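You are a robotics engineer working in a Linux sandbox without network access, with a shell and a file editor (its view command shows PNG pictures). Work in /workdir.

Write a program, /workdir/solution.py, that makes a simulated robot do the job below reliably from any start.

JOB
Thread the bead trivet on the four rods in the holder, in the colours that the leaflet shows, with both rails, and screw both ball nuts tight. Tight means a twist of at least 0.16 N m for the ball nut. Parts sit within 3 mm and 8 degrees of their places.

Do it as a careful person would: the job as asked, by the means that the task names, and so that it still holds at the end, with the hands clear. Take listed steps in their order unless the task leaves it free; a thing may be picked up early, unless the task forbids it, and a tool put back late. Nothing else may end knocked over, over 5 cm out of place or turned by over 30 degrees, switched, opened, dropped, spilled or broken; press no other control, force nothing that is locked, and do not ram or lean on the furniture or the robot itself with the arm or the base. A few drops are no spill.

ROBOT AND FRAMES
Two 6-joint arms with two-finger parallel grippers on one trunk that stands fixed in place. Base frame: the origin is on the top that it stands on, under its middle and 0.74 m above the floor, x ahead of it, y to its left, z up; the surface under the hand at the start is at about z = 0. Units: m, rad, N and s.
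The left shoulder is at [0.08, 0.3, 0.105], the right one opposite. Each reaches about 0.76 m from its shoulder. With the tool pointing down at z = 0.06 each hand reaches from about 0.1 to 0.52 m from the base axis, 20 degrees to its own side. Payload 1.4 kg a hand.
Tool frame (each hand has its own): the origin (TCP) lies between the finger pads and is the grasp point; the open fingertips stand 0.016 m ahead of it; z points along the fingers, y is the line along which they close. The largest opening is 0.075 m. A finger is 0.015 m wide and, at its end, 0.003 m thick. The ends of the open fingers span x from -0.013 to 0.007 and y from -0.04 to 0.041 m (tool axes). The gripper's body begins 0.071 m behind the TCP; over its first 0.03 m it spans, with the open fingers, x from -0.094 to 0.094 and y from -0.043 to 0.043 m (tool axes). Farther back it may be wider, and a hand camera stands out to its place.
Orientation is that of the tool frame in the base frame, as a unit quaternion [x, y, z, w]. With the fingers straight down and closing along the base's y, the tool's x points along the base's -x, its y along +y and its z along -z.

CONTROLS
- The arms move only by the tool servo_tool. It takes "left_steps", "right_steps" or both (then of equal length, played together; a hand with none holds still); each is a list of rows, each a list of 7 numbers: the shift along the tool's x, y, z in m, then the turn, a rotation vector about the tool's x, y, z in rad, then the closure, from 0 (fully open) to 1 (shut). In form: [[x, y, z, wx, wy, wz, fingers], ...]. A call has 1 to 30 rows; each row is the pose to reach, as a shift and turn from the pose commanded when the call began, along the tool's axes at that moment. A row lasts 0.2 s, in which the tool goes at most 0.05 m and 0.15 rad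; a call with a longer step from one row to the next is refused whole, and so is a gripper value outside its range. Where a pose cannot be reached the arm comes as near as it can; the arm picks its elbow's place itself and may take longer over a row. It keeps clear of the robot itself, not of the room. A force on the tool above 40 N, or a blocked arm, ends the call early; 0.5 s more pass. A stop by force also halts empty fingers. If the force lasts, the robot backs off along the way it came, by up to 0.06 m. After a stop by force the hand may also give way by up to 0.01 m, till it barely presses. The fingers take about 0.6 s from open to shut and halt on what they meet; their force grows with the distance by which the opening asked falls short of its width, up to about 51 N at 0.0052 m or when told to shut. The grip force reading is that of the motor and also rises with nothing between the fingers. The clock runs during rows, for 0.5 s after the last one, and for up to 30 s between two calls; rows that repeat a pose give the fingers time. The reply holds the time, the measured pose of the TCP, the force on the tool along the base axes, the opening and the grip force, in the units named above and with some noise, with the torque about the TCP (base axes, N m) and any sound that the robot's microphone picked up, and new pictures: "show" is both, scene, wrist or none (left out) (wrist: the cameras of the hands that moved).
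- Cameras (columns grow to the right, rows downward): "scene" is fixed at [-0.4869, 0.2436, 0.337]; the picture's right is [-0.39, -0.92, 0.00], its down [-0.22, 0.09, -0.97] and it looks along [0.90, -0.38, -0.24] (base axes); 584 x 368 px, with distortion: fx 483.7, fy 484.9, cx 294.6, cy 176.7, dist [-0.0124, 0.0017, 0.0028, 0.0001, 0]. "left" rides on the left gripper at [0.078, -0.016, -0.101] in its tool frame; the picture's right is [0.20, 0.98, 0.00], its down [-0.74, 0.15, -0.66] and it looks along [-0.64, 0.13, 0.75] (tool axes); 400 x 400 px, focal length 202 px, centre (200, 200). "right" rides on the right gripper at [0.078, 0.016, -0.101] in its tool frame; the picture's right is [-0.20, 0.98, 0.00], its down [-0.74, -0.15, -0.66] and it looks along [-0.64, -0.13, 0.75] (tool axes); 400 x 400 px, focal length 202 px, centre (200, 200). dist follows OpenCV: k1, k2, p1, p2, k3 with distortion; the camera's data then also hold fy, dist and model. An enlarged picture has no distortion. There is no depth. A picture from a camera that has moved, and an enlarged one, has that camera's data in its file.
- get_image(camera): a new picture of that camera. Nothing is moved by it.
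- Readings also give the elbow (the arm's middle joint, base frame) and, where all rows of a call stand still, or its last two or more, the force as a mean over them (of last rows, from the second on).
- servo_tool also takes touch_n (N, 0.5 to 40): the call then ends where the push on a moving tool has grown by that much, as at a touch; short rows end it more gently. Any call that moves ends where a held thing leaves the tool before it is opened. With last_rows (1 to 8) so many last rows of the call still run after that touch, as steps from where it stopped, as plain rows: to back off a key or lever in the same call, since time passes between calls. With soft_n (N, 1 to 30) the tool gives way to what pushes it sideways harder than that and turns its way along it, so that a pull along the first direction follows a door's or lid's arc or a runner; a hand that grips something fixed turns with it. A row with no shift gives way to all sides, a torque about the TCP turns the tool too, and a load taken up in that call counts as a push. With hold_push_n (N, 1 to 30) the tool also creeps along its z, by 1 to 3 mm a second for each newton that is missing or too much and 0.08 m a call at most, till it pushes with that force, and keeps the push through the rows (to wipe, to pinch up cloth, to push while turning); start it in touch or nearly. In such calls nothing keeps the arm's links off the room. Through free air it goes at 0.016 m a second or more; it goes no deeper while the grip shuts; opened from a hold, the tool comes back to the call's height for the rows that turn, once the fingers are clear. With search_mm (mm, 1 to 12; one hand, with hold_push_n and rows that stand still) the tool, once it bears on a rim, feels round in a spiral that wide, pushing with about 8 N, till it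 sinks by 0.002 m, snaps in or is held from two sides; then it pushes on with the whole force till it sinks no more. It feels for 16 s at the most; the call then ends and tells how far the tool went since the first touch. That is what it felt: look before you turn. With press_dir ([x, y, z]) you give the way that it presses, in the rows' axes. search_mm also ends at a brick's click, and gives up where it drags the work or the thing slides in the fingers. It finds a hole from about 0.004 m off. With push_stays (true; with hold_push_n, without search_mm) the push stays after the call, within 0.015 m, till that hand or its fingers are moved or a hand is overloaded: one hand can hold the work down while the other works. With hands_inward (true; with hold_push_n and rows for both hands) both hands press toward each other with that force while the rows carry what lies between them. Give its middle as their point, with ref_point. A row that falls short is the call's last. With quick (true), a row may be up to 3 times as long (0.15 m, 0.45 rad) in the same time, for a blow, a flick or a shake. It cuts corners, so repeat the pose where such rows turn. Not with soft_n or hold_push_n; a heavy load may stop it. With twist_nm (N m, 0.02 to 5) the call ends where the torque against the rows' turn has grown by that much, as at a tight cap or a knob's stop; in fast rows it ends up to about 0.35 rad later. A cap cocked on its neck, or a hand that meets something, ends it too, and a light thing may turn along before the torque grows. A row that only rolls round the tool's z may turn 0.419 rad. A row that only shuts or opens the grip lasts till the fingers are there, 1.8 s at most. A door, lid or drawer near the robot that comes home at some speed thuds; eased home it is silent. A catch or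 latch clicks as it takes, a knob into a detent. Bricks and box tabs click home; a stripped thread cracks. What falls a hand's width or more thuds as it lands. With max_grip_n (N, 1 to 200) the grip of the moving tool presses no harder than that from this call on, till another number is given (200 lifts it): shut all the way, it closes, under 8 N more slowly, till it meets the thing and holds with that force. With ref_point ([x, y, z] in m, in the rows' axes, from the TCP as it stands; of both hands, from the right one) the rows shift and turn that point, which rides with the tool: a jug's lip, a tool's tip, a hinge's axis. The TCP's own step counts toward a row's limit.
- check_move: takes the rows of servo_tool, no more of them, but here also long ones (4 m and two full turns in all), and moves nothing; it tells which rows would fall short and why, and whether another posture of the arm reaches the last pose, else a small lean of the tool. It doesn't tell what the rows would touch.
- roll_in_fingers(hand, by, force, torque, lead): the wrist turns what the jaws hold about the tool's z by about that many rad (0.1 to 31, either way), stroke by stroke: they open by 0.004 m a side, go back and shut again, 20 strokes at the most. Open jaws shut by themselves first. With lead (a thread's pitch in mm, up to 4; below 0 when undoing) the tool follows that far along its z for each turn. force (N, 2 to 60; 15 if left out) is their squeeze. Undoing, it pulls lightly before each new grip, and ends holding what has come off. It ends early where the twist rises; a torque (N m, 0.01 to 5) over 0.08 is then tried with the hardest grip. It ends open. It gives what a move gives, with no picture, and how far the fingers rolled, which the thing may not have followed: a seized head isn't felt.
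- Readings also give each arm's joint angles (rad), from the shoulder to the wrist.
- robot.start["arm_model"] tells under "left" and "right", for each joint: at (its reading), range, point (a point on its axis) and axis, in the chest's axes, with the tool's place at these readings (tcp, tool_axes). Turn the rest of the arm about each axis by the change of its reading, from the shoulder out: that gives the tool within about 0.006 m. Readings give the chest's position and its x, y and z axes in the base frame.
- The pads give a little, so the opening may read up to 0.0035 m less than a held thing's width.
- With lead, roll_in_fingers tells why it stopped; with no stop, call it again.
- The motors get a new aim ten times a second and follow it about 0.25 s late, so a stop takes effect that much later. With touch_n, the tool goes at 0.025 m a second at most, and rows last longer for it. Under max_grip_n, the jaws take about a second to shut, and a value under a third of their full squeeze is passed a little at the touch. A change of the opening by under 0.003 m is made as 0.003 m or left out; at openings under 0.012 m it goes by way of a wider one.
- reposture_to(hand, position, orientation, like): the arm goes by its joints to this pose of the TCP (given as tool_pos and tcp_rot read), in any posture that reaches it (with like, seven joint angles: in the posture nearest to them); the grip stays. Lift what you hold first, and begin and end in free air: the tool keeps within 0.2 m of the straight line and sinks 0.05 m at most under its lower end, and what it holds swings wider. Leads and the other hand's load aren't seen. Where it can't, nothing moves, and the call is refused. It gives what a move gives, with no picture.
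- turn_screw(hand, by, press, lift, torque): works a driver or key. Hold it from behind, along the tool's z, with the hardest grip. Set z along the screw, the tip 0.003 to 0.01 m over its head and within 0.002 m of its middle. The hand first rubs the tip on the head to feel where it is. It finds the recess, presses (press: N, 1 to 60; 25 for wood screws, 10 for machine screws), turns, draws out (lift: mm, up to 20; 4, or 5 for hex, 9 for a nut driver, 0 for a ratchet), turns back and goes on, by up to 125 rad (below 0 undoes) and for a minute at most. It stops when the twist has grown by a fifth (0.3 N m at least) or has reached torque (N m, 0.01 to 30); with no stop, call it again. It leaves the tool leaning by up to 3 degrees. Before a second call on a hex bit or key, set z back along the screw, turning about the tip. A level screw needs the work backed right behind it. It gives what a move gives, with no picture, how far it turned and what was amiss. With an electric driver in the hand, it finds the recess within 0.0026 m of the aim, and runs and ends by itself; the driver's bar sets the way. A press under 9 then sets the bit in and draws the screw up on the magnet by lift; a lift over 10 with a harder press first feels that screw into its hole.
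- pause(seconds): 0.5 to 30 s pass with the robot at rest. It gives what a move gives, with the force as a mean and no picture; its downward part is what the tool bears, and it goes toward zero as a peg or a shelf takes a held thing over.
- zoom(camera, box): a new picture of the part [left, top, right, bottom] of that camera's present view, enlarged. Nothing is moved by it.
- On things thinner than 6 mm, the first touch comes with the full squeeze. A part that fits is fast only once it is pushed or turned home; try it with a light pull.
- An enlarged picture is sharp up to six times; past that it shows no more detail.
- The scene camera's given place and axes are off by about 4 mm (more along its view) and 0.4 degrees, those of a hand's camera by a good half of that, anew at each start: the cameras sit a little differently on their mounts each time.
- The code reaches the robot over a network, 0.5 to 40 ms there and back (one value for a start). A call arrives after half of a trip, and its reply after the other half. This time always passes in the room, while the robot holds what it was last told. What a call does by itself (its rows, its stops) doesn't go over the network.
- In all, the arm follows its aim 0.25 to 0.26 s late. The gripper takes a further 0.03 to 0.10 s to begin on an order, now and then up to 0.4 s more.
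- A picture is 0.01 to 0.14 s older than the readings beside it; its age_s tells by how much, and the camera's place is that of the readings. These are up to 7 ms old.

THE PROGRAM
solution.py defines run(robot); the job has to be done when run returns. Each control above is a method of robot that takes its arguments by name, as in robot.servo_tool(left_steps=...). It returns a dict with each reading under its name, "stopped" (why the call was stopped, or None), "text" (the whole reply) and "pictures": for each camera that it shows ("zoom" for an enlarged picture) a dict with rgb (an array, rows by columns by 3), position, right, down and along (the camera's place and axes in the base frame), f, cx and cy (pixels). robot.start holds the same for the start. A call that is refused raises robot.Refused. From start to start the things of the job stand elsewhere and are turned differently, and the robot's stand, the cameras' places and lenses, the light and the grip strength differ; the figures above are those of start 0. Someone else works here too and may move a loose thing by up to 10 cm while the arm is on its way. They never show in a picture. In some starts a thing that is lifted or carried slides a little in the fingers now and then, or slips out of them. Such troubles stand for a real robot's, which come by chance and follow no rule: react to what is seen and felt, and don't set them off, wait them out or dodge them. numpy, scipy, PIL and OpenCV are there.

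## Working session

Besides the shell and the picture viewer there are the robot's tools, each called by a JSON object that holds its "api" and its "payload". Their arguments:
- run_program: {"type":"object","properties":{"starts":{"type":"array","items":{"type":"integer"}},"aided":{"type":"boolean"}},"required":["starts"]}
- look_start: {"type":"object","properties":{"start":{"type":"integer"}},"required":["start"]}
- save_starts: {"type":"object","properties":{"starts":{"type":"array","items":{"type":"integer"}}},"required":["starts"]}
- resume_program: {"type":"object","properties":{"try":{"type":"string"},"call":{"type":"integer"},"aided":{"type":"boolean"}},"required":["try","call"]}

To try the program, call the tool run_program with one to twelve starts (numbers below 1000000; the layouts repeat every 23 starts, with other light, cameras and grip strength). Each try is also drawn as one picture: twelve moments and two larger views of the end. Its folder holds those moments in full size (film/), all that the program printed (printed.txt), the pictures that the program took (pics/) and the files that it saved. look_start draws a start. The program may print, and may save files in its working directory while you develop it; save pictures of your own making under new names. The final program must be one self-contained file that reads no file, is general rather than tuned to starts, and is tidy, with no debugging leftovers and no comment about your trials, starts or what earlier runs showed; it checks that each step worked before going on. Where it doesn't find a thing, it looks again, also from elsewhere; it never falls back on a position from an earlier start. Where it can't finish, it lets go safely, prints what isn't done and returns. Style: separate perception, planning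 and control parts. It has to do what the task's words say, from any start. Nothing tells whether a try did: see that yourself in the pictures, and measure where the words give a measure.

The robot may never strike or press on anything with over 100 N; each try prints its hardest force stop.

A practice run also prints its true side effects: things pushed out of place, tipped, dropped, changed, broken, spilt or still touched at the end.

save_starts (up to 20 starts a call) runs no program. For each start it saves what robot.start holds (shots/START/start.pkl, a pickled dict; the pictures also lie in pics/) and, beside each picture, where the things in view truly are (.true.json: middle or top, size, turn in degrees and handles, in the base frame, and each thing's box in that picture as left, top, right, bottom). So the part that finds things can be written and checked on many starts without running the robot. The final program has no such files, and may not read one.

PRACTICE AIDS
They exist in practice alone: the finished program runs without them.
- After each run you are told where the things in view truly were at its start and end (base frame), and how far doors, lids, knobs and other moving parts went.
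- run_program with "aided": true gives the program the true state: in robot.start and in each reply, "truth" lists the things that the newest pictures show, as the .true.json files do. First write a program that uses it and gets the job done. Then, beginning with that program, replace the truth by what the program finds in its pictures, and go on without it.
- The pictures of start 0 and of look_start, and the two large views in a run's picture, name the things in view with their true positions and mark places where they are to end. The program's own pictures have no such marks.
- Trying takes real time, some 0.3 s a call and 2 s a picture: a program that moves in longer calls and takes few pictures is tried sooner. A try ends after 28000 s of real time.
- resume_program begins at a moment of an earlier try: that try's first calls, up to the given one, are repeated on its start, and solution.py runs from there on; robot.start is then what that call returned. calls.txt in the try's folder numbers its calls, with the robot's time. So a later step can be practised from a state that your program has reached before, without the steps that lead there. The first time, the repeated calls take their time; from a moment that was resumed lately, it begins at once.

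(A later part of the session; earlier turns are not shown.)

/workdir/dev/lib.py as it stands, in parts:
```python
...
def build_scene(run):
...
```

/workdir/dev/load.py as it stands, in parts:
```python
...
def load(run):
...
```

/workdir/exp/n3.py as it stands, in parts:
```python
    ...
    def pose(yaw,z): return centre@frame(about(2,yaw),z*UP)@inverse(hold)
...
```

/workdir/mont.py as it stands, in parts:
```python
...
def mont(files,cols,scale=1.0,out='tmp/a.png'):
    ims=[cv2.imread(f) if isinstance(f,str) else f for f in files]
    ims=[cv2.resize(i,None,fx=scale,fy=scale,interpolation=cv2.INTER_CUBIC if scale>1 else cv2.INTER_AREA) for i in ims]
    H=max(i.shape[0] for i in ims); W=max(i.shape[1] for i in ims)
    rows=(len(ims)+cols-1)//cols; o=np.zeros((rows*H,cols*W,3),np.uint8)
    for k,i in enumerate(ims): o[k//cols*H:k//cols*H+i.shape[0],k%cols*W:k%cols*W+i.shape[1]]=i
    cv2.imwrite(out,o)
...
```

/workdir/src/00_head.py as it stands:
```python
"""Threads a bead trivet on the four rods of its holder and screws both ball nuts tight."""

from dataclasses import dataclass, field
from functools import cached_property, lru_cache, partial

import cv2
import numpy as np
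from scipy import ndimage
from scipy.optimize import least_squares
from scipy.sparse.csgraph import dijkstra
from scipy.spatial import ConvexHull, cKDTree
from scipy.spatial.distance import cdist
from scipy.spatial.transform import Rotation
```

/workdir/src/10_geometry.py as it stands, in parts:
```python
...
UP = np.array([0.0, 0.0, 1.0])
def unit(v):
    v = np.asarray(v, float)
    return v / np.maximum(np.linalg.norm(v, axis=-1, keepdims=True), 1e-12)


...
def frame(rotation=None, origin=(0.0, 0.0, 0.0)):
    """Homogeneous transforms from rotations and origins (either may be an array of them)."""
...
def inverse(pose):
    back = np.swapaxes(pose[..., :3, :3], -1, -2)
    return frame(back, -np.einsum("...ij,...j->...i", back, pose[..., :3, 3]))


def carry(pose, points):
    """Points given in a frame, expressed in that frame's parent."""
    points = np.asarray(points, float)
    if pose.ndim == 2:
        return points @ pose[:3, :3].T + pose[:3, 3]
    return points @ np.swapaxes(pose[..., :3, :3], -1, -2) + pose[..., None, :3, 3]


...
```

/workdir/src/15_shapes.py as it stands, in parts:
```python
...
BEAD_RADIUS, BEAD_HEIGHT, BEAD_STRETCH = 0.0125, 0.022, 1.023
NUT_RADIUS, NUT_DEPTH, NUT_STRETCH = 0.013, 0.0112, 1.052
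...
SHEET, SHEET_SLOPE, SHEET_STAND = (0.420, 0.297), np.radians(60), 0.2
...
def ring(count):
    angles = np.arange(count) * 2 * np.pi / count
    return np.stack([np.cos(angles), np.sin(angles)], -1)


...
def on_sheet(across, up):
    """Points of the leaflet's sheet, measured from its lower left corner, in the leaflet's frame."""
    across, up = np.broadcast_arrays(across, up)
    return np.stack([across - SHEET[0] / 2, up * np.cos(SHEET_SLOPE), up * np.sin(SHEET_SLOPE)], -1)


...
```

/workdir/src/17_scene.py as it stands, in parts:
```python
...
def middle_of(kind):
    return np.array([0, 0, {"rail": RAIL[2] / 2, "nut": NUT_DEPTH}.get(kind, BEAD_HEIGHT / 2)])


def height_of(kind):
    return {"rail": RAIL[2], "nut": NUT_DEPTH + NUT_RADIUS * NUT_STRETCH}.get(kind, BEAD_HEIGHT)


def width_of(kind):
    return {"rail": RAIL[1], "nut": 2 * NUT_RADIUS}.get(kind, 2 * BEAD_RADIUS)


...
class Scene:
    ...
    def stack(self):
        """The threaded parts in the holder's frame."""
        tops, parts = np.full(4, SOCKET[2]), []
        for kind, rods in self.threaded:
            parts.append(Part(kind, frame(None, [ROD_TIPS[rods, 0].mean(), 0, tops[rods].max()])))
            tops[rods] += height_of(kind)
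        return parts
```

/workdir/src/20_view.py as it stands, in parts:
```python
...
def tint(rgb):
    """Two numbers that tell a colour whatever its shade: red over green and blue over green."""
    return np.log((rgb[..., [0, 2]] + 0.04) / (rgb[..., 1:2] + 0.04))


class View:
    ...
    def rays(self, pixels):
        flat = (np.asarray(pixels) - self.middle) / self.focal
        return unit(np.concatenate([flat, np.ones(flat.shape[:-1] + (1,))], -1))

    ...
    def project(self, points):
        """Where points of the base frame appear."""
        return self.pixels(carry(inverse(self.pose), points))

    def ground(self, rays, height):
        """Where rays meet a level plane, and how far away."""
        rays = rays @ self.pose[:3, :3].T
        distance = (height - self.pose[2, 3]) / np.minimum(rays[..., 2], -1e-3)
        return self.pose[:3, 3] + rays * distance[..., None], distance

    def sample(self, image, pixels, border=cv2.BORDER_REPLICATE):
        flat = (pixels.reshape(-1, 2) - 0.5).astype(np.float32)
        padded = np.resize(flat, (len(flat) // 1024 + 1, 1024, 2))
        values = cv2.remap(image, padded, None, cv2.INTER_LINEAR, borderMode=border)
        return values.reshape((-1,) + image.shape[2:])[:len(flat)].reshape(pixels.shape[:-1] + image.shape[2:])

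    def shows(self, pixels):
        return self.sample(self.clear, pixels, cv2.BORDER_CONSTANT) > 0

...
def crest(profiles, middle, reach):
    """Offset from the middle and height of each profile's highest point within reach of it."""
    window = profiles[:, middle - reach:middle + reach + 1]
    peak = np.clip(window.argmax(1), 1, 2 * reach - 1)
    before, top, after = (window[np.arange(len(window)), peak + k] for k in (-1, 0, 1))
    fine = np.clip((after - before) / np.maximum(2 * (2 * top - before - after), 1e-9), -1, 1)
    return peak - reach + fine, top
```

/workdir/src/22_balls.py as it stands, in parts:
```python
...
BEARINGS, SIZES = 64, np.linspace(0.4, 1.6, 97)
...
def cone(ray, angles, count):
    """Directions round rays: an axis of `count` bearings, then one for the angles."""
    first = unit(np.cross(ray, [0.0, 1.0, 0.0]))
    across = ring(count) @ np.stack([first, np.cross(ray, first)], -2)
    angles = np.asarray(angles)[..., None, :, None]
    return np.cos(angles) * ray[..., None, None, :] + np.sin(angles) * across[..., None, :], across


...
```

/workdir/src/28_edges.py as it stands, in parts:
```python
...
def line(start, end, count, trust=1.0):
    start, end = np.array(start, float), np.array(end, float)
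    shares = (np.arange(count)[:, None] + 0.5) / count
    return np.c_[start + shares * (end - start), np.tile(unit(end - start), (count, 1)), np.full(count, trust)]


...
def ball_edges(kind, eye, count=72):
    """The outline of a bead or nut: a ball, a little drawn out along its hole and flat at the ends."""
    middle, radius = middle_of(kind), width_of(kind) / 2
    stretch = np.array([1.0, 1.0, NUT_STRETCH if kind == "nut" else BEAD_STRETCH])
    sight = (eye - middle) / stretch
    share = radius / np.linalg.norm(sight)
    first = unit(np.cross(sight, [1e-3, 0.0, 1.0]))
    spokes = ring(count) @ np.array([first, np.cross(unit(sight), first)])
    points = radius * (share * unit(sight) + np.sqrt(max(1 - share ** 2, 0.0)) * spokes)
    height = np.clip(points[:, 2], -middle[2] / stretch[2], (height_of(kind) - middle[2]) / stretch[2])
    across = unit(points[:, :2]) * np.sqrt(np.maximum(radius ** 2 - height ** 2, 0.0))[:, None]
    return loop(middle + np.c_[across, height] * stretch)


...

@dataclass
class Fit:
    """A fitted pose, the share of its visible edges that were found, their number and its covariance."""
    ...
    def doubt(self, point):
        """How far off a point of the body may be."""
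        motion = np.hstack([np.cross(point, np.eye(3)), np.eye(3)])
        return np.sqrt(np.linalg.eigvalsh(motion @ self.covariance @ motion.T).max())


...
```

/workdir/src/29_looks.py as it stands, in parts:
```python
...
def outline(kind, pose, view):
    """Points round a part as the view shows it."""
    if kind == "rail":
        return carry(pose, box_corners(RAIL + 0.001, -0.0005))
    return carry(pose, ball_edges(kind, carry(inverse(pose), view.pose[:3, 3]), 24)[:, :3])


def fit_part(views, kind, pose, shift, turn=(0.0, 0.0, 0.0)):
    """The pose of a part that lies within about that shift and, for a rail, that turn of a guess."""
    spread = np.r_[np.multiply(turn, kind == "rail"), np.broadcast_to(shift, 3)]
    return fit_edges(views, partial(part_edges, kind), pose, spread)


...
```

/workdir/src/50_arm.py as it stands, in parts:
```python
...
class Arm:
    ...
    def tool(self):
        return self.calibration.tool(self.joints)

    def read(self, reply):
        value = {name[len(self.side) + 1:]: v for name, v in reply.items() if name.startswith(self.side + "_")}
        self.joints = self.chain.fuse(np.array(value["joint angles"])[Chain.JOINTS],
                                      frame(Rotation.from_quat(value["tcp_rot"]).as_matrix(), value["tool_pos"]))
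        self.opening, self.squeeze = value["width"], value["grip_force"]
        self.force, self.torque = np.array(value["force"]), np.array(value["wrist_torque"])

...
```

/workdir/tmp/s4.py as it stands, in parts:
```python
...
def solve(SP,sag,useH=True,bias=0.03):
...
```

View /workdir/tmp/a.png

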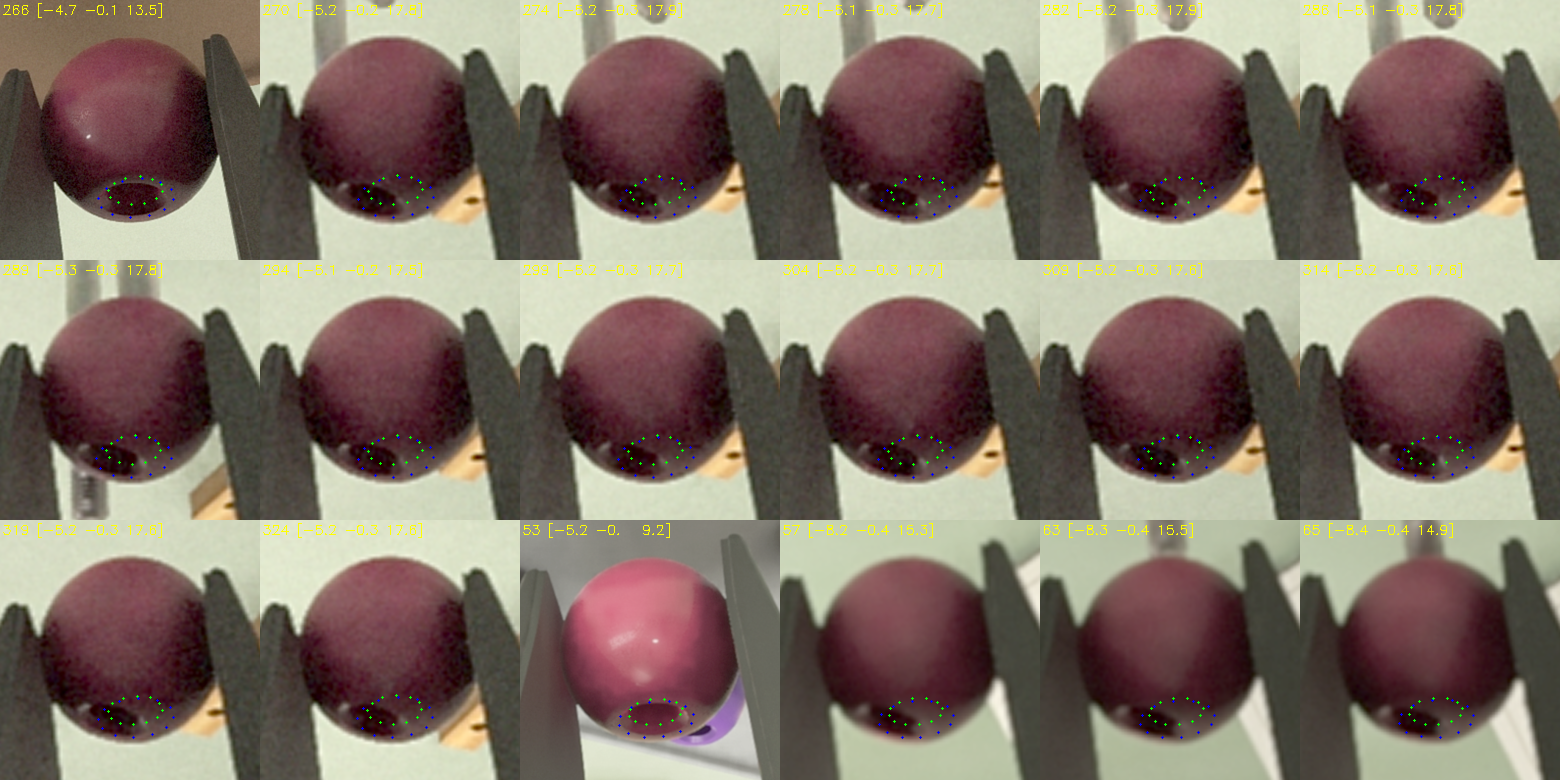

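```bash
cd /workdir; cat > src/27_axes.py <<'E'


# ---------------------------------------------------------------- which way a ball's hole points

def spread_directions(count):
    height, turn = 1 - (2 * np.arange(count) + 1) / count, np.arange(count) * np.pi * (3 - np.sqrt(5))
    return np.c_[np.sqrt(1 - height ** 2)[:, None] * np.c_[np.cos(turn), np.sin(turn)], height]


DIRECTIONS = spread_directions(5000)


def outline_votes(view, kind, middle):
    """For each direction of the hole, how well the ball's drawn-out shape and flat ends fit its outline."""
    radius, stretch = width_of(kind) / 2, stretch_of(kind)
    heights = np.linspace(-middle_of(kind)[2], height_of(kind) - middle_of(kind)[2], 80)
    widths = np.sqrt(np.maximum(radius ** 2 - (heights / stretch) ** 2, 0.0))
    slopes = np.linspace(-1, 1, 201)
    bulges = (np.outer(np.sqrt(1 - slopes ** 2), widths) + np.outer(slopes, heights)).max(1) - radius
    local = carry(inverse(view.pose), middle)
    ray, distance = unit(local), np.linalg.norm(local)
    steps = np.arange(-75, 76) * 0.00004
    directions, across = cone(ray, np.arcsin((radius + steps) / distance), BEARINGS)
    pixels = view.pixels(directions)
    colours = ndimage.gaussian_filter(view.sample(view.lab, pixels), (0.3, 3.0, 0), order=(0, 1, 0), mode="nearest")
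    seen = view.shows(pixels[:, len(steps) // 2])
    found = crest(np.linalg.norm(colours, axis=2), len(steps) // 2, 68)[0][seen] * 0.00004
    normals = (across - ray * radius / distance)[seen] @ view.pose[:3, :3].T
    errors = found - np.interp(DIRECTIONS @ normals.T, slopes, bulges)
    design, weights = np.c_[ring(BEARINGS), np.ones(BEARINGS)][seen], np.ones_like(errors)
    for scale in (0.0006, 0.0003, 0.00015, 0.00015):
        normal = np.einsum("nb,bi,bj->nij", weights, design, design) + 0.01 * np.eye(3)
        left = errors - np.linalg.solve(normal, ((weights * errors) @ design)[..., None])[..., 0] @ design.T
        weights = 1 / (1 + (left / scale) ** 2)
    return weights.sum(1) / BEARINGS


def mouth_votes(view, kind, middle):
    """For each direction of the hole, how much darker than its rim the picture is where its mouth would be."""
    sight = unit(view.pose[:3, 3] - middle)
    facing = DIRECTIONS @ sight
    ends = -DIRECTIONS if kind == "nut" else DIRECTIONS * np.sign(facing)[:, None]
    shade = np.log(cv2.GaussianBlur(view.rgb.max(2), (0, 0), 1.0) + 0.03)
    first = unit(np.cross(ends, sight + 1e-4))
    spokes = ring(16) @ np.stack([first, np.cross(ends, first)], -2)
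    inside, rim = (view.sample(shade, view.project(middle + depth * ends[:, None] + radius * spokes))
                   for radius, depth in ((0.0027, 0.0102), (0.0045, 0.0105)))
    contrast = np.sort(np.tanh((rim - inside) / 0.25), 1)[:, :12].mean(1)
    return np.maximum(contrast, 0) * np.clip((ends @ sight - 0.1) / 0.15, 0, 1)


def hole_axis(views, kind, middles):
    """The direction from the ball's underside to its top that the views agree on best."""
    votes = sum(outline_votes(view, kind, middle) + mouth_votes(view, kind, middle)
                for view, middle in zip(views, middles))
    near = DIRECTIONS @ DIRECTIONS[votes.argmax()] > 0.98
    axis = unit(np.exp((votes[near] - votes.max()) / 0.03) @ DIRECTIONS[near])
    return axis if kind == "nut" or axis[2] > 0 else -axis
E
python3 - <<'E'
s=open('src/17_scene.py').read()
s=s.replace('''@dataclass
class Scene''','''def stretch_of(kind):
    return NUT_STRETCH if kind == "nut" else BEAD_STRETCH


@dataclass
class Scene''')
open('src/17_scene.py','w').write(s)
s=open('src/28_edges.py').read()
s=s.replace('NUT_STRETCH if kind == "nut" else BEAD_STRETCH]','stretch_of(kind)]')
open('src/28_edges.py','w').write(s)
E
cat > tmp/t.py <<'E'
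from dev.lib import *
np.set_printoptions(precision=2,linewidth=250)
D=pickle.load(open('tmp/holes.pkl','rb')); R={}
def mk(d):
    v=object.__new__(View); v.rgb,v.focal,v.middle,v.pose=d[4:8]; v.clear=d[12]; v.size=np.array(v.rgb.shape[1::-1]); v.lab=cv2.cvtColor(v.rgb, cv2.COLOR_RGB2Lab) * np.float32([0.5, 1, 1]); return v
t=time.time()
for d in D:
    v=mk(d); c=carry(d[8],middle_of('pink')); slid=(d[0]=='015_start7' and d[1]>55) or (d[0]=='015_start0' and d[1]>268)
    if v.focal<700 and not slid: continue
    o,m=outline_votes(v,d[2],c),mouth_votes(v,d[2],c); a=hole_axis([v],d[2],[c])
    ang=lambda a:np.degrees(np.arccos(abs(a[2]))); fw=unit(-d[11][:3,0]*[1,1,0])
    row=[ang(a),np.degrees(a@fw),np.degrees(a@np.cross(UP,fw)),ang(DIRECTIONS[o.argmax()]),ang(DIRECTIONS[m.argmax()]),o.max(),m.max()]
    R.setdefault((d[2],d[3],slid),[]).append(row)
    if ang(a)>6: print(d[:4],int(v.focal),np.array(row))
for k,r in R.items(): print(k,len(r),np.median(r,0),np.min(r,0)[-2:])
print(time.time()-t)
E
python3 tmp/t.py
```

```text
('015_start0', 270, 'pink', True) 367 [ 19.53   4.79 -18.54  23.68  20.31   0.42   0.96]
('015_start0', 274, 'pink', True) 374 [ 19.23   2.67 -18.68  22.93  20.58   0.45   0.94]
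('015_start0', 278, 'pink', True) 374 [ 20.21   2.45 -19.64  24.63  21.66   0.42   0.94]
('015_start0', 282, 'pink', True) 374 [ 19.26   2.46 -18.74  22.93  17.94   0.46   0.91]
('015_start0', 286, 'pink', True) 374 [ 19.25   3.24 -18.61  24.63  20.58   0.46   0.91]
('015_start0', 289, 'pink', True) 374 [ 16.94   4.17 -16.17  40.24  18.23   0.39   0.93]
('015_start0', 294, 'pink', True) 374 [ 17.07   3.9  -16.36  23.68  16.3    0.44   0.94]
('015_start0', 299, 'pink', True) 374 [ 17.68   4.58 -16.79  22.69  18.23   0.47   0.93]
('015_start0', 304, 'pink', True) 374 [ 17.63   3.45 -17.01  22.69  18.23   0.46   0.93]
('015_start0', 309, 'pink', True) 374 [ 17.26   3.87 -16.55  22.69  16.3    0.46   0.95]
('015_start0', 314, 'pink', True) 374 [ 17.73   3.98 -16.99  22.69  18.23   0.46   0.94]
('015_start0', 319, 'pink', True) 374 [ 17.79   4.28 -16.98  22.69  18.23   0.47   0.96]
('015_start0', 324, 'pink', True) 374 [ 17.91   4.74 -16.97  23.68  18.23   0.42   0.91]
('015_start7', 57, 'pink', True) 358 [ 20.18   5.48 -19.    21.09  19.78   0.44   0.89]
('015_start7', 63, 'pink', True) 364 [ 20.53   6.5  -19.01  20.25  21.97   0.44   0.9 ]
('015_start7', 65, 'pink', True) 364 [ 17.45   6.39 -15.95  16.22  18.3    0.42   0.9 ]
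('015_start7', 70, 'pink', True) 371 [ 19.76   7.07 -18.04  19.02  20.45   0.43   0.85]
('015_start7', 74, 'pink', True) 374 [ 18.35   6.35 -16.88  19.02  18.08   0.43   0.87]
('015_start7', 80, 'pink', True) 381 [ 18.6    7.3  -16.76  17.1   18.08   0.39   0.87]
('015_start7', 86, 'pink', True) 378 [ 18.48   5.76 -17.22  18.08  18.08   0.42   0.86]
('015_start7', 88, 'pink', True) 374 [ 19.12   6.78 -17.5   19.02  18.08   0.38   0.86]
('015_start7', 93, 'pink', True) 364 [ 20.09   9.53 -17.22  19.02  19.58   0.46   0.91]
('015_start7', 97, 'pink', True) 364 [ 18.58   7.37 -16.71  19.02  19.58   0.4    0.9 ]
('015_start7', 103, 'pink', True) 364 [ 18.63   7.25 -16.8   21.28  17.48   0.47   0.9 ]
('015_start7', 107, 'pink', True) 364 [ 17.98   5.94 -16.67  17.48  17.48   0.48   0.9 ]
('015_start7', 111, 'pink', True) 364 [ 18.12   6.38 -16.64  17.1   17.48   0.48   0.91]
('015_start7', 113, 'pink', True) 354 [ 20.     7.87 -17.94  32.8   19.58   0.32   0.86]
('015_start7', 118, 'pink', True) 364 [ 19.76   8.72 -17.3   18.08  19.58   0.45   0.91]
('015_start7', 126, 'pink', True) 364 [ 18.46   6.82 -16.81  17.1   17.48   0.44   0.91]
('015_start7', 130, 'pink', True) 364 [ 17.82   6.51 -16.28  17.1   17.1    0.45   0.9 ]
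('015_start7', 136, 'pink', True) 361 [ 17.63   6.47 -16.1   15.38  17.48   0.45   0.9 ]
('015_start7', 138, 'pink', True) 342 [ 19.15   7.68 -17.16  19.02  19.58   0.4    0.9 ]
('015_start7', 143, 'pink', True) 364 [ 19.98   9.42 -17.16  18.08  19.58   0.43   0.9 ]
('015_start7', 151, 'pink', True) 364 [ 18.72   7.44 -16.82  19.58  19.02   0.41   0.89]
('015_start7', 155, 'pink', True) 361 [ 17.71   6.56 -16.15  17.1   17.48   0.46   0.91]
('015_start7', 157, 'pink', True) 342 [ 20.03   7.94 -17.95  23.04  19.02   0.4    0.91]
('015_start7', 162, 'pink', True) 364 [ 20.39   9.6  -17.5   21.78  19.58   0.45   0.91]
('015_start7', 166, 'pink', True) 364 [ 19.51   7.95 -17.4   26.08  19.58   0.32   0.88]
('015_start7', 176, 'pink', True) 364 [ 18.45   7.27 -16.62  19.02  17.48   0.44   0.89]
('015_start7', 180, 'pink', True) 364 [ 18.77   6.48 -17.26  20.96  17.48   0.47   0.9 ]
('015_start7', 184, 'pink', True) 364 [ 17.95   6.2  -16.53  14.67  17.48   0.47   0.91]
('015_start7', 186, 'pink', True) 351 [ 19.82   7.51 -17.92  20.96  19.58   0.35   0.87]
('015_start7', 191, 'pink', True) 364 [ 20.05   9.08 -17.42  19.58  19.58   0.45   0.91]
('015_start7', 195, 'pink', True) 361 [ 18.06   6.92 -16.36  17.1   19.02   0.44   0.91]
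('015_start7', 199, 'pink', True) 361 [ 17.37   6.42 -15.86  14.67  17.1    0.47   0.92]
('015_start7', 201, 'pink', True) 345 [ 19.22   8.15 -17.01  21.28  19.58   0.37   0.9 ]
('015_start7', 206, 'pink', True) 364 [ 19.61   8.81 -17.09  19.02  19.58   0.46   0.92]
('015_start7', 214, 'pink', True) 364 [ 17.87   6.47 -16.35  14.67  17.1    0.46   0.91]
('015_start7', 218, 'pink', True) 364 [ 17.73   6.41 -16.23  14.67  17.48   0.46   0.9 ]
('015_start7', 222, 'pink', True) 361 [ 17.97   6.41 -16.47  17.48  17.1    0.44   0.92]
('015_start7', 230, 'pink', True) 364 [ 18.48   6.84 -16.82  17.1   17.48   0.48   0.91]
('015_start7', 232, 'pink', True) 348 [ 19.61   7.94 -17.52  21.28  19.58   0.36   0.89]
('013_start0', 187, 'cream', True) 1011 [ 6.03  3.93 -4.56 72.53 12.1   0.49  0.41]
('013_start0', 201, 'cream', True) 1011 [ 7.5   6.95 -2.77 67.6  13.44  0.45  0.53]
('013_start0', 234, 'pink', True) 1037 [ 6.67  2.8   6.04 34.73  7.52  0.28  0.86]
('013_start0', 261, 'pink', True) 1011 [ 6.82  1.1  -6.71  6.97  7.52  0.5   0.82]
('013_start0', 289, 'cream', True) 1011 [10.9  10.7  -1.72 28.57 11.19  0.34  0.48]
('pink', False, False) 32 [ 1.21 -0.85 -0.48  6.97  2.27  0.95  1.  ] [0.74 0.93]
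('pink', True, False) 30 [ 1.94  1.17 -0.61 10.1   2.56  0.5   0.68] [0.28 0.42]
('purple', False, False) 20 [ 1.02 -0.52 -0.29 11.5   2.56  0.75  1.  ] [0.67 0.98]
('purple', True, False) 19 [ 1.93 -0.85 -1.22  2.56  3.03  0.5   0.89] [0.39 0.61]
('cream', False, False) 22 [ 1.7  -1.69 -0.5  74.46  3.03  0.98  0.99] [0.85 0.96]
('cream', True, False) 20 [ 2.98  1.27 -1.6  65.68  3.62  0.48  0.61] [0.3  0.41]
('teal', False, False) 10 [ 1.13 -1.01  0.47 14.    2.56  0.86  1.  ] [0.76 0.98]
('teal', True, False) 10 [ 2.71  2.25 -0.21  9.81  3.8   0.5   0.65] [0.39 0.55]
('pink', True, True) 52 [ 18.59   6.49 -16.98  19.3   18.23   0.44   0.91] [0.32 0.85]
22.804691314697266
```

```bash
cd /workdir; cat > tmp/t.py <<'E'
from dev.lib import *
np.set_printoptions(precision=2,linewidth=250)
for run,ids in (('020_start11',(771,772,774,777,779,790,795,812,815,818,821,823)),('022_start11',(772,774,785,790,795,798,801,805,883))):
    T=Try('/workdir/runs/'+run,ck='/workdir/runs/015_start11/ck_766.pkl')
    for i in ids:
        v=T.view(i); tool=v.pose@inverse(v.calibration.mount); held=T.w[i]<.03
        c=carry(tool,[0,0,.010]) if i>780 else v.ground(v.rays(v.size/2),.012)[0]
        if v.focal<500: continue
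        f=fit_part([v],'nut',frame(None,c-middle_of('nut')),.004); c=carry(f.pose,middle_of('nut'))
        o,m=outline_votes(v,'nut',c),mouth_votes(v,'nut',c); a=DIRECTIONS[o.argmax()]; fw=unit(-tool[:3,0]*[1,1,0])
        up=DIRECTIONS[:,2]>.8; b=DIRECTIONS[up][o[up].argmax()]
        print(i,held,'%.2f'%f.support,'best',a,'%.2f'%o.max(),'upright %.2f'%o[0],'near',np.degrees([b@fw,b@np.cross(UP,fw)]),'%.2f'%o[up].max(),'mouth %.2f'%m.max(),'frac>up %.2f'%(o>o[0]).mean(), 'median %.2f'%np.median(o))
E
python3 tmp/t.py
```

```text
772 False 0.82 best [-0.73  0.61 -0.3 ] 0.80 upright 0.78 near [11.74  4.38] 0.80 mouth 0.05 frac>up 0.01 median 0.51
774 False 0.85 best [ 0.19 -0.11  0.98] 0.87 upright 0.79 near [11.72  4.43] 0.87 mouth 0.09 frac>up 0.02 median 0.44
777 False 0.83 best [ 0.14 -0.11  0.98] 0.82 upright 0.79 near [9.89 2.28] 0.82 mouth 0.01 frac>up 0.01 median 0.51
779 False 0.86 best [ 0.19 -0.11  0.98] 0.84 upright 0.78 near [11.72  4.42] 0.84 mouth 0.13 frac>up 0.01 median 0.46
790 True 1.00 best [ 0.06 -0.04  1.  ] 0.55 upright 0.55 near [3.62 1.14] 0.55 mouth 0.08 frac>up 0.00 median 0.36
795 True 1.00 best [-0.78 -0.49 -0.4 ] 0.54 upright 0.54 near [ 4.71 -0.33] 0.54 mouth 0.03 frac>up 0.00 median 0.35
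812 True 0.97 best [-0.74 -0.49 -0.46] 0.50 upright 0.49 near [-0.77  1.83] 0.50 mouth 0.04 frac>up 0.00 median 0.33
815 True 0.85 best [0.13 0.02 0.99] 0.43 upright 0.42 near [ 7.19 -2.14] 0.43 mouth 0.03 frac>up 0.00 median 0.31
818 True 0.85 best [-0.02 -0.83  0.55] 0.41 upright 0.40 near [-3.76 -1.71] 0.41 mouth 0.12 frac>up 0.01 median 0.30
821 False 0.90 best [ 0.03 -0.13  0.99] 0.82 upright 0.80 near [7.24 3.  ] 0.82 mouth 0.08 frac>up 0.00 median 0.45
823 False 0.94 best [0.12 0.13 0.98] 0.79 upright 0.77 near [9.38 3.13] 0.79 mouth 0.24 frac>up 0.00 median 0.40
772 False 0.85 best [ 0.13 -0.06  0.99] 0.78 upright 0.77 near [7.52 3.56] 0.78 mouth 0.05 frac>up 0.01 median 0.52
774 False 0.82 best [ 0.19 -0.11  0.98] 0.81 upright 0.76 near [11.73  4.39] 0.81 mouth 0.09 frac>up 0.01 median 0.49
785 True 1.00 best [-0.7   0.63 -0.34] 0.56 upright 0.56 near [0.74 0.88] 0.56 mouth 0.06 frac>up 0.00 median 0.36
790 True 0.97 best [-0.78 -0.45 -0.43] 0.53 upright 0.53 near [ 4.71 -0.36] 0.53 mouth 0.03 frac>up 0.00 median 0.35
795 True 1.00 best [0.09 0.07 0.99] 0.49 upright 0.49 near [6.33 1.78] 0.49 mouth 0.03 frac>up 0.00 median 0.33
798 True 0.93 best [0.14 0.07 0.99] 0.37 upright 0.37 near [8.76 0.59] 0.37 mouth 0.03 frac>up 0.00 median 0.28
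801 True 0.80 best [ 0.03  0.89 -0.45] 0.43 upright 0.43 near [6.36 0.28] 0.43 mouth 0.09 frac>up 0.00 median 0.30
805 False 0.86 best [0.16 0.12 0.98] 0.77 upright 0.75 near [11.41  1.09] 0.77 mouth 0.25 frac>up 0.00 median 0.42
883 False 0.97 best [-0.67 -0.55 -0.5 ] 0.86 upright 0.83 near [6.47 1.17] 0.85 mouth 0.14 frac>up 0.00 median 0.40
```

```bash
cd /workdir; cat > tmp/t.py <<'E'
from dev.lib import *
ims=[]; out=[]
for run in SURVEYS:
    C,V,S=build_scene(run); views=V['left']+V['right']
    u,w=np.meshgrid(np.arange(0.04,0.18,.0007),np.arange(.115,-0.01,-.0007)); P=carry(S.leaflet,on_sheet(u,w)); c=carry(S.leaflet,on_sheet(.107,.05))
    n=S.leaflet[:3,:3]@[0,-np.sin(SHEET_SLOPE),np.cos(SHEET_SLOPE)]
    def q(v):
        d=v.pose[:3,3]-c; return v.shows(v.project(P[30:150:10,40:160:10])).mean()**4*v.focal*(unit(d)@n)/np.linalg.norm(d)
    v=max(views,key=q); im=(v.sample(v.rgb,v.project(P))[:,:,::-1]*255).astype(np.uint8).copy()
    cv2.putText(im,'%s %.0f'%(run.split('start')[1],q(v)),(2,14),0,.5,(0,0,255)); ims.append(im)
mont(ims,7,1.1)
E
python3 tmp/t.py
```

```text
(no output)
```

View /workdir/tmp/a.png

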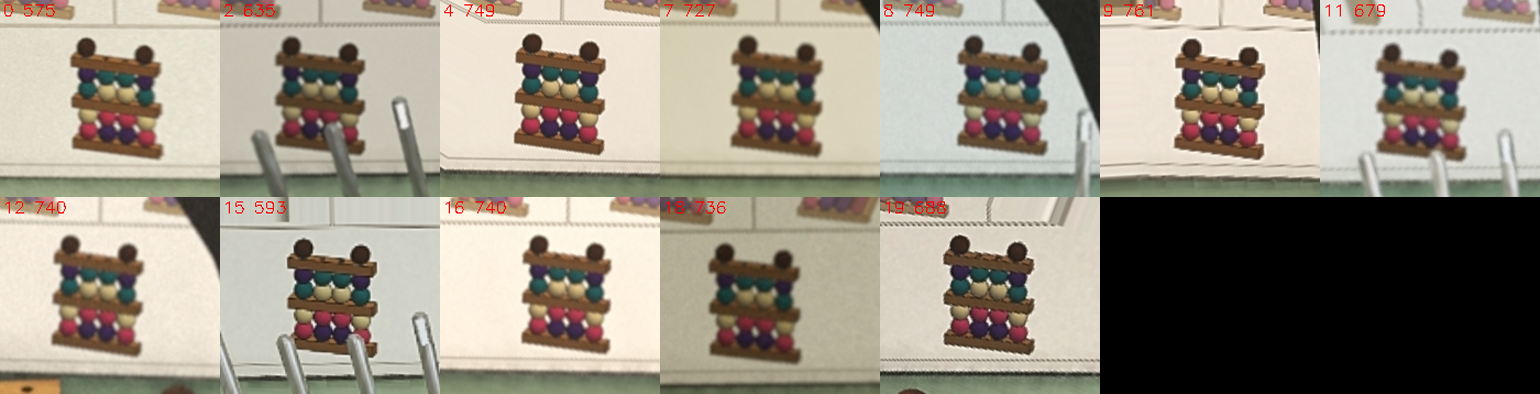

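```bash
cd /workdir; cat > src/27_leaflet.py <<'E'


# ---------------------------------------------------------------- reading the leaflet

DRAWING = np.array([0.107, 0.05])
DRAWN_ROWS, DRAWN_RAILS, DRAWN_NUTS = (-0.0222, -0.0125, 0.0018, 0.0118), (-0.0312, -0.0058, 0.0185), 0.0295
INKS = {"pink": [1.05, 0.25], "purple": [0.25, 0.55], "teal": [-0.6, 0.05], "cream": [0.12, -0.3]}


def drawn(columns, heights):
    """Points of the drawing of the finished trivet, which is seen a little from the side."""
    column, height = (np.ravel(a) for a in np.meshgrid(columns, heights))
    return np.c_[column * 0.0123, height - column * 0.0013]


def read_drawing(view, leaflet):
    """How well the view shows the finished trivet, and how unlike each colour each of its beads is."""
    step, steps = 0.001, np.arange(-80, 81)
    pixels = view.project(carry(leaflet, on_sheet(DRAWING[0] + step * steps[:, None], DRAWING[1] + step * steps)))
    picture, seen = cv2.GaussianBlur(view.sample(view.rgb, pixels), (0, 0), 1.0), view.shows(pixels)
    if seen.mean() < 0.4:
        return 0.0, None
    picture = picture / np.percentile(picture[seen], 75, axis=0)
    unlike = np.linalg.norm(tint(picture)[:, :, None] - np.array(list(INKS.values())), axis=3)
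    red, blue = np.moveaxis(tint(picture), -1, 0)
    paper = np.clip((picture.min(2) - 0.6) / 0.2, 0, 1)
    wood = np.clip((red - 0.15) / 0.15, 0, 1) * np.clip((-blue - 0.05) / 0.15, 0, 1) * (picture[..., 1] < 0.55)
    ink = np.exp(-0.5 * (unlike.min(2) / 0.25) ** 2) * (1 - paper)
    columns = np.arange(4) - 1.5
    beads = drawn(columns, DRAWN_ROWS)
    probes = [(ink, beads), (wood, drawn(columns, DRAWN_RAILS)), (wood, drawn([-1.5, 1.5], DRAWN_NUTS)),
              (paper, np.vstack([drawn([-2.6, 2.7], DRAWN_ROWS), drawn([-0.4, 0.4], DRAWN_NUTS)]))]
    best = 0.0, None
    for wide, high, slant in itertools.product((0.9, 0.95, 1.0, 1.05, 1.1), (0.9, 0.95, 1.0, 1.05, 1.1), (-0.07, 0, 0.07)):
        def cells(points):
            return np.round(points @ [[wide, slant], [0, high]] / step).astype(int) + 45

        score = np.prod([np.mean([(image * seen)[i:i + 71, j:j + 71] for i, j in cells(points)], 0)
                         for image, points in probes], 0)
        score = ndimage.uniform_filter(score, 3)
        if score.max() > best[0]:
            best = score.max(), unlike[tuple((cells(beads) + np.unravel_index(score.argmax(), score.shape)).T)]
    return best


def bead_colours(readings):
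    """The colours of the sixteen beads, bottom row first, or None while the readings leave a doubt."""
    clear = [(score ** 4, unlike) for score, unlike in readings if score > 0.4]
    if not clear:
        return None
    unlike = sum(weight * unlike for weight, unlike in clear) / sum(weight for weight, _ in clear)
    choice, ranked = unlike.argmin(1), np.sort(unlike, 1)
    if (np.bincount(choice, minlength=4) != 4).any() or (ranked[:, 1] - ranked[:, 0]).min() < 0.1:
        return None
    return [list(INKS)[k] for k in choice]
E
sed -i 's/^from dataclasses/import itertools\nfrom dataclasses/' src/00_head.py
cat > tmp/t.py <<'E'
from dev.lib import *
ims=[]; want=[k for row in [['pink','purple','purple','pink'],['cream','pink','pink','cream'],['teal','cream','cream','teal'],['purple','teal','teal','purple']] for k in row]
for run in SURVEYS:
    C,V,S=build_scene(run); views=V['left']+V['right']; t=time.time()
    R=[read_drawing(v,S.leaflet) for v in views]; out=[]
    for s,u in sorted(R,key=lambda r:-r[0])[:7]:
        if s>0:
            idx=[list(INKS).index(k) for k in want]; own=u[np.arange(16),idx]; o=u.copy(); o[np.arange(16),idx]=9
            out.append('%.2f/%+.2f'%(s,(o.min(1)-own).min()))
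    print(run.split('start')[1],bead_colours(R)==want,*out,'%.1fs'%(time.time()-t))
E
python3 tmp/t.py
```

```text
0 True 0.58/+0.62 0.48/+0.61 0.41/+0.09 0.39/+0.05 0.37/-0.02 0.35/+0.40 0.23/-0.69 1.4s
2 False 0.21/-0.25 0.16/+0.43 0.10/-0.38 0.10/-0.31 0.01/-0.80 0.01/-0.67 0.01/-0.72 0.8s
4 True 0.78/+0.50 0.51/+0.61 0.50/+0.63 0.48/+0.06 0.35/+0.44 0.33/+0.26 0.31/+0.29 1.1s
7 True 0.55/+0.54 0.43/+0.22 0.40/+0.23 0.35/+0.54 0.32/+0.49 0.28/-0.59 0.21/-0.60 1.0s
8 False 0.20/+0.52 0.14/+0.50 0.12/-0.38 0.11/-0.16 0.09/-0.17 0.08/-0.58 0.05/-0.66 1.1s
9 True 0.62/+0.20 0.56/+0.66 0.47/+0.56 0.44/+0.43 0.41/+0.56 0.40/+0.28 0.34/-0.01 1.1s
11 False 0.17/-0.24 0.16/+0.43 0.12/-0.53 0.06/-0.56 0.05/-0.47 0.04/-0.34 0.03/-0.75 0.9s
12 False 0.29/+0.35 0.28/+0.48 0.26/+0.52 0.21/+0.31 0.21/+0.40 0.15/-0.51 0.08/-0.30 1.2s
15 False 0.51/-0.16 0.33/+0.44 0.30/-0.16 0.29/-0.73 0.27/+0.16 0.23/-0.05 0.13/-0.78 0.8s
16 True 0.68/+0.47 0.54/+0.61 0.53/+0.32 0.46/+0.35 0.36/-0.18 0.27/+0.46 0.23/-0.54 1.1s
18 False 0.37/+0.58 0.33/-0.17 0.31/-0.76 0.28/-0.78 0.15/+0.50 0.15/-0.33 0.07/-0.73 1.0s
19 False 0.29/+0.24 0.20/+0.40 0.18/+0.04 0.11/+0.42 0.09/+0.01 0.08/-0.34 0.02/-0.92 0.9s
```

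```bash
cd /workdir; cat > tmp/t.py <<'E'
from dev.lib import *
crops=[]
for run in SURVEYS:
    C,V,S=build_scene(run); views=V['left']+V['right']
    u,w=np.meshgrid(np.arange(0.04,0.18,.0005),np.arange(.115,-0.01,-.0005)); P=carry(S.leaflet,on_sheet(u,w)); c=carry(S.leaflet,on_sheet(.107,.05))
    n=S.leaflet[:3,:3]@[0,-np.sin(SHEET_SLOPE),np.cos(SHEET_SLOPE)]
    def q(v):
        d=v.pose[:3,3]-c; return v.shows(v.project(P[40:210:10,60:220:10])).mean()**4*v.focal*(unit(d)@n)/np.linalg.norm(d)
    v=max(views,key=q); im=v.sample(v.rgb,v.project(P)); im=im/np.percentile(im.reshape(-1,3),75,axis=0); crops.append(im.astype(np.float32))
ref=crops[2][40:230,60:220]; A=[]; W=[]
for im in crops:
    g=lambda x:cv2.GaussianBlur(x[...,1],(0,0),2)
    r=cv2.matchTemplate(cv2.copyMakeBorder(g(im),30,30,30,30,cv2.BORDER_REPLICATE),g(ref),cv2.TM_CCOEFF_NORMED); y,x=np.unravel_index(r.argmax(),r.shape)
    M=np.float32([[1,0,x-30],[0,1,y-30]]); _,M=cv2.findTransformECC(g(ref),g(im),M,cv2.MOTION_AFFINE); W.append(M); print(M.ravel().round(2))
    A.append(cv2.warpAffine(im,M,ref.shape[1::-1],flags=cv2.INTER_LINEAR|cv2.WARP_INVERSE_MAP))
A=np.array(A); np.save('tmp/draw.npy',A); m=np.median(A,0)
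im=cv2.resize((np.clip(m,0,1)[:,:,::-1]*255).astype(np.uint8),None,fx=4,fy=4,interpolation=cv2.INTER_CUBIC)
for k in range(0,190,20):
    cv2.line(im,(0,k*4),(12,k*4),(0,0,255)); cv2.line(im,(k*4,0),(k*4,12),(0,0,255)); cv2.putText(im,str(k),(14,k*4+4),0,.4,(0,0,255)); cv2.putText(im,str(k),(k*4,24),0,.4,(0,0,255))
cv2.imwrite('tmp/a.png',im)
E
python3 tmp/t.py
```

```text
[ 1.01  0.04 51.46 -0.01  1.01 45.23]
[ 1.    0.02 33.71 -0.02  0.99 45.13]
[ 1.    0.   59.99 -0.    1.   40.04]
[ 1.01  0.01 53.98 -0.01  1.01 43.1 ]
[ 1.    0.01 61.93 -0.01  1.   42.94]
[ 1.    0.01 59.45 -0.01  1.   47.3 ]
[ 1.    0.03 34.06 -0.03  0.99 54.01]
[ 1.   -0.01 32.59  0.01  1.   45.33]
[ 1.    0.02 48.24 -0.03  0.99 51.96]
[ 0.98  0.   69.68 -0.    0.98 46.05]
[ 1.01  0.03 24.1  -0.03  1.01 57.58]
[ 1.    0.02 43.57 -0.02  0.99 46.76]
```

View /workdir/tmp/a.png

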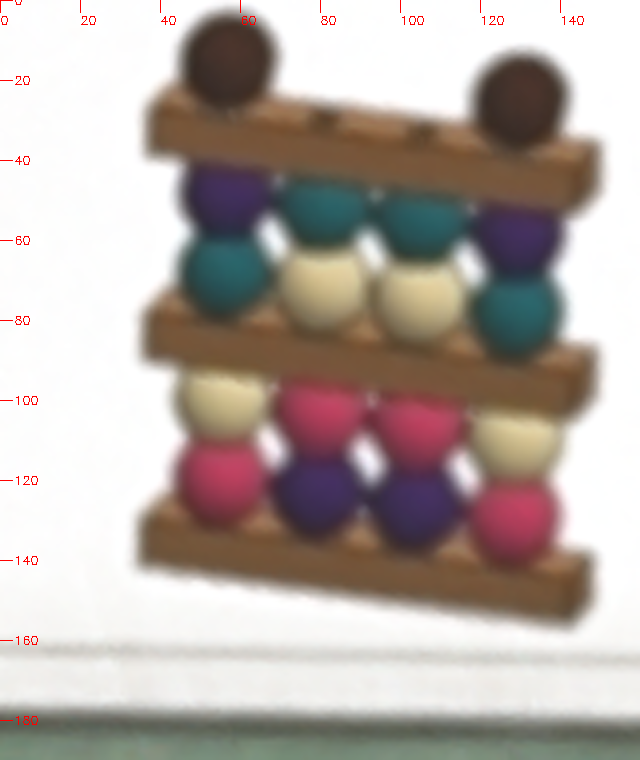

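```bash
cd /workdir; python3 - <<'E'
from dev.lib import *
A=np.load('tmp/draw.npy')
for n,(x,y) in dict(purple=(56,50),teal=(56,69),cream=(80,72),pink=(56,120),rail=(80,90),nut=(56,15)).items():
    c=A[:,y-3:y+4,x-3:x+4].mean((1,2)); print(n,np.median(tint(c),0),tint(c).std(0),np.median(c,0))
s=open('src/27_leaflet.py').read()
s=s.replace("DRAWING = np.array([0.107, 0.05])","DRAWING = np.array([0.11, 0.0465])").replace("(-0.0222, -0.0125, 0.0018, 0.0118), (-0.0312, -0.0058, 0.0185), 0.0295","(-0.0179, -0.0079, 0.0079, 0.0174), (-0.027, -0.0011, 0.0246), 0.0349")
s=s.replace("column * 0.0123, height - column * 0.0013","column * 0.0122, height - column * 0.0016")
s=s.replace("""    for wide, high, slant in itertools.product((0.9, 0.95, 1.0, 1.05, 1.1), (0.9, 0.95, 1.0, 1.05, 1.1), (-0.07, 0, 0.07)):
        def cells(points):
            return np.round(points @ [[wide, slant], [0, high]] / step).astype(int) + 45
""","""    for scale, turn in itertools.product((0.94, 1.0, 1.06), (-0.06, 0.0, 0.06)):
        def cells(points):
            return np.round(points @ [[scale, turn], [-turn, scale]] / step).astype(int) + 45
""")
open('src/27_leaflet.py','w').write(s)
E
```

```text
purple [0.2465 0.5203] [0.0209 0.0232] [0.2462 0.1858 0.338 ]
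teal [-0.6632  0.0421] [0.0257 0.0135] [0.1626 0.3499 0.3676]
cream [ 0.0808 -0.2692] [0.0144 0.0153] [0.7713 0.6993 0.5196]
pink [0.9339 0.3167] [0.0217 0.0214] [0.6867 0.2448 0.3498]
rail [ 0.3157 -0.3001] [0.0254 0.0173] [0.4666 0.3299 0.2381]
nut [ 0.2701 -0.1216] [0.0168 0.0154] [0.2749 0.2019 0.1723]
```

```bash
cd /workdir; python3 - <<'E'
s=open('src/27_leaflet.py').read()
s=s.replace('{"pink": [1.05, 0.25], "purple": [0.25, 0.55], "teal": [-0.6, 0.05], "cream": [0.12, -0.3]}','{"pink": [0.9, 0.3], "purple": [0.25, 0.5], "teal": [-0.62, 0.04], "cream": [0.08, -0.26]}')
s=s.replace("np.clip((red - 0.15) / 0.15, 0, 1) * np.clip((-blue - 0.05) / 0.15, 0, 1) * (picture[..., 1] < 0.55)","np.clip((red - 0.12) / 0.1, 0, 1) * np.clip(-blue / 0.08, 0, 1) * (picture[..., 1] < 0.55)")
s=s.replace("ink = np.exp(-0.5 * (unlike.min(2) / 0.25) ** 2) * (1 - paper)","ink = np.exp(-0.5 * (unlike.min(2) / 0.2) ** 2) * (1 - paper) * (1 - wood)")
open('src/27_leaflet.py','w').write(s)
E
cat > tmp/t.py <<'E'
from dev.lib import *
ims=[]; want=[k for row in [['pink','purple','purple','pink'],['cream','pink','pink','cream'],['teal','cream','cream','teal'],['purple','teal','teal','purple']] for k in row]
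for run in SURVEYS:
    C,V,S=build_scene(run); views=V['left']+V['right']; t=time.time()
    R=[read_drawing(v,S.leaflet) for v in views]; out=[]
    for s,u in sorted(R,key=lambda r:-r[0])[:8]:
        if s>0:
            idx=[list(INKS).index(k) for k in want]; own=u[np.arange(16),idx]; o=u.copy(); o[np.arange(16),idx]=9
            out.append('%.2f/%+.2f'%(s,(o.min(1)-own).min()))
    print(run.split('start')[1],bead_colours(R)==want,*out,'%.1fs'%(time.time()-t))
E
python3 tmp/t.py
```

```text
0 True 0.97/+0.61 0.94/+0.57 0.92/+0.55 0.65/+0.21 0.65/+0.14 0.59/+0.30 0.36/+0.58 0.32/-0.70 0.2s
2 True 0.82/-0.28 0.80/+0.60 0.27/-0.24 0.21/-0.28 0.04/-0.58 0.04/-0.63 0.02/-0.74 0.2s
4 True 0.98/+0.64 0.96/+0.61 0.93/+0.53 0.87/+0.52 0.85/+0.46 0.73/+0.31 0.59/+0.12 0.58/+0.60 0.2s
7 True 0.98/+0.59 0.98/+0.61 0.97/+0.60 0.69/+0.34 0.67/+0.24 0.43/-0.23 0.39/-0.22 0.28/-0.49 0.2s
8 True 0.93/+0.61 0.92/+0.61 0.91/+0.53 0.63/+0.27 0.62/+0.29 0.17/-0.52 0.17/-0.09 0.08/-0.53 0.2s
9 True 0.98/+0.61 0.98/+0.64 0.97/+0.64 0.97/+0.58 0.81/+0.35 0.77/+0.29 0.69/+0.28 0.52/-0.02 0.2s
11 True 0.86/+0.60 0.76/-0.48 0.22/+0.37 0.21/-0.09 0.20/-0.54 0.17/-0.68 0.10/-0.47 0.07/-0.45 0.2s
12 True 0.96/+0.62 0.94/+0.63 0.76/+0.60 0.74/+0.33 0.65/+0.37 0.29/-0.49 0.29/-0.25 0.20/-0.97 0.2s
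15 True 0.89/+0.63 0.85/+0.61 0.69/+0.38 0.50/-0.32 0.46/-0.64 0.30/+0.01 0.15/-0.67 0.00/-0.86 0.2s
16 True 0.96/+0.59 0.96/+0.61 0.81/+0.58 0.77/+0.42 0.70/+0.40 0.52/-0.11 0.34/-0.35 0.33/-0.34 0.2s
18 True 0.95/+0.55 0.74/-0.65 0.52/+0.62 0.44/-0.23 0.37/-0.72 0.25/-0.70 0.07/-0.75 0.00/-0.84 0.2s
19 True 0.96/+0.59 0.69/-0.04 0.66/+0.24 0.53/+0.55 0.29/+0.07 0.24/-0.10 0.07/-0.75 0.03/-0.75 0.2s
```

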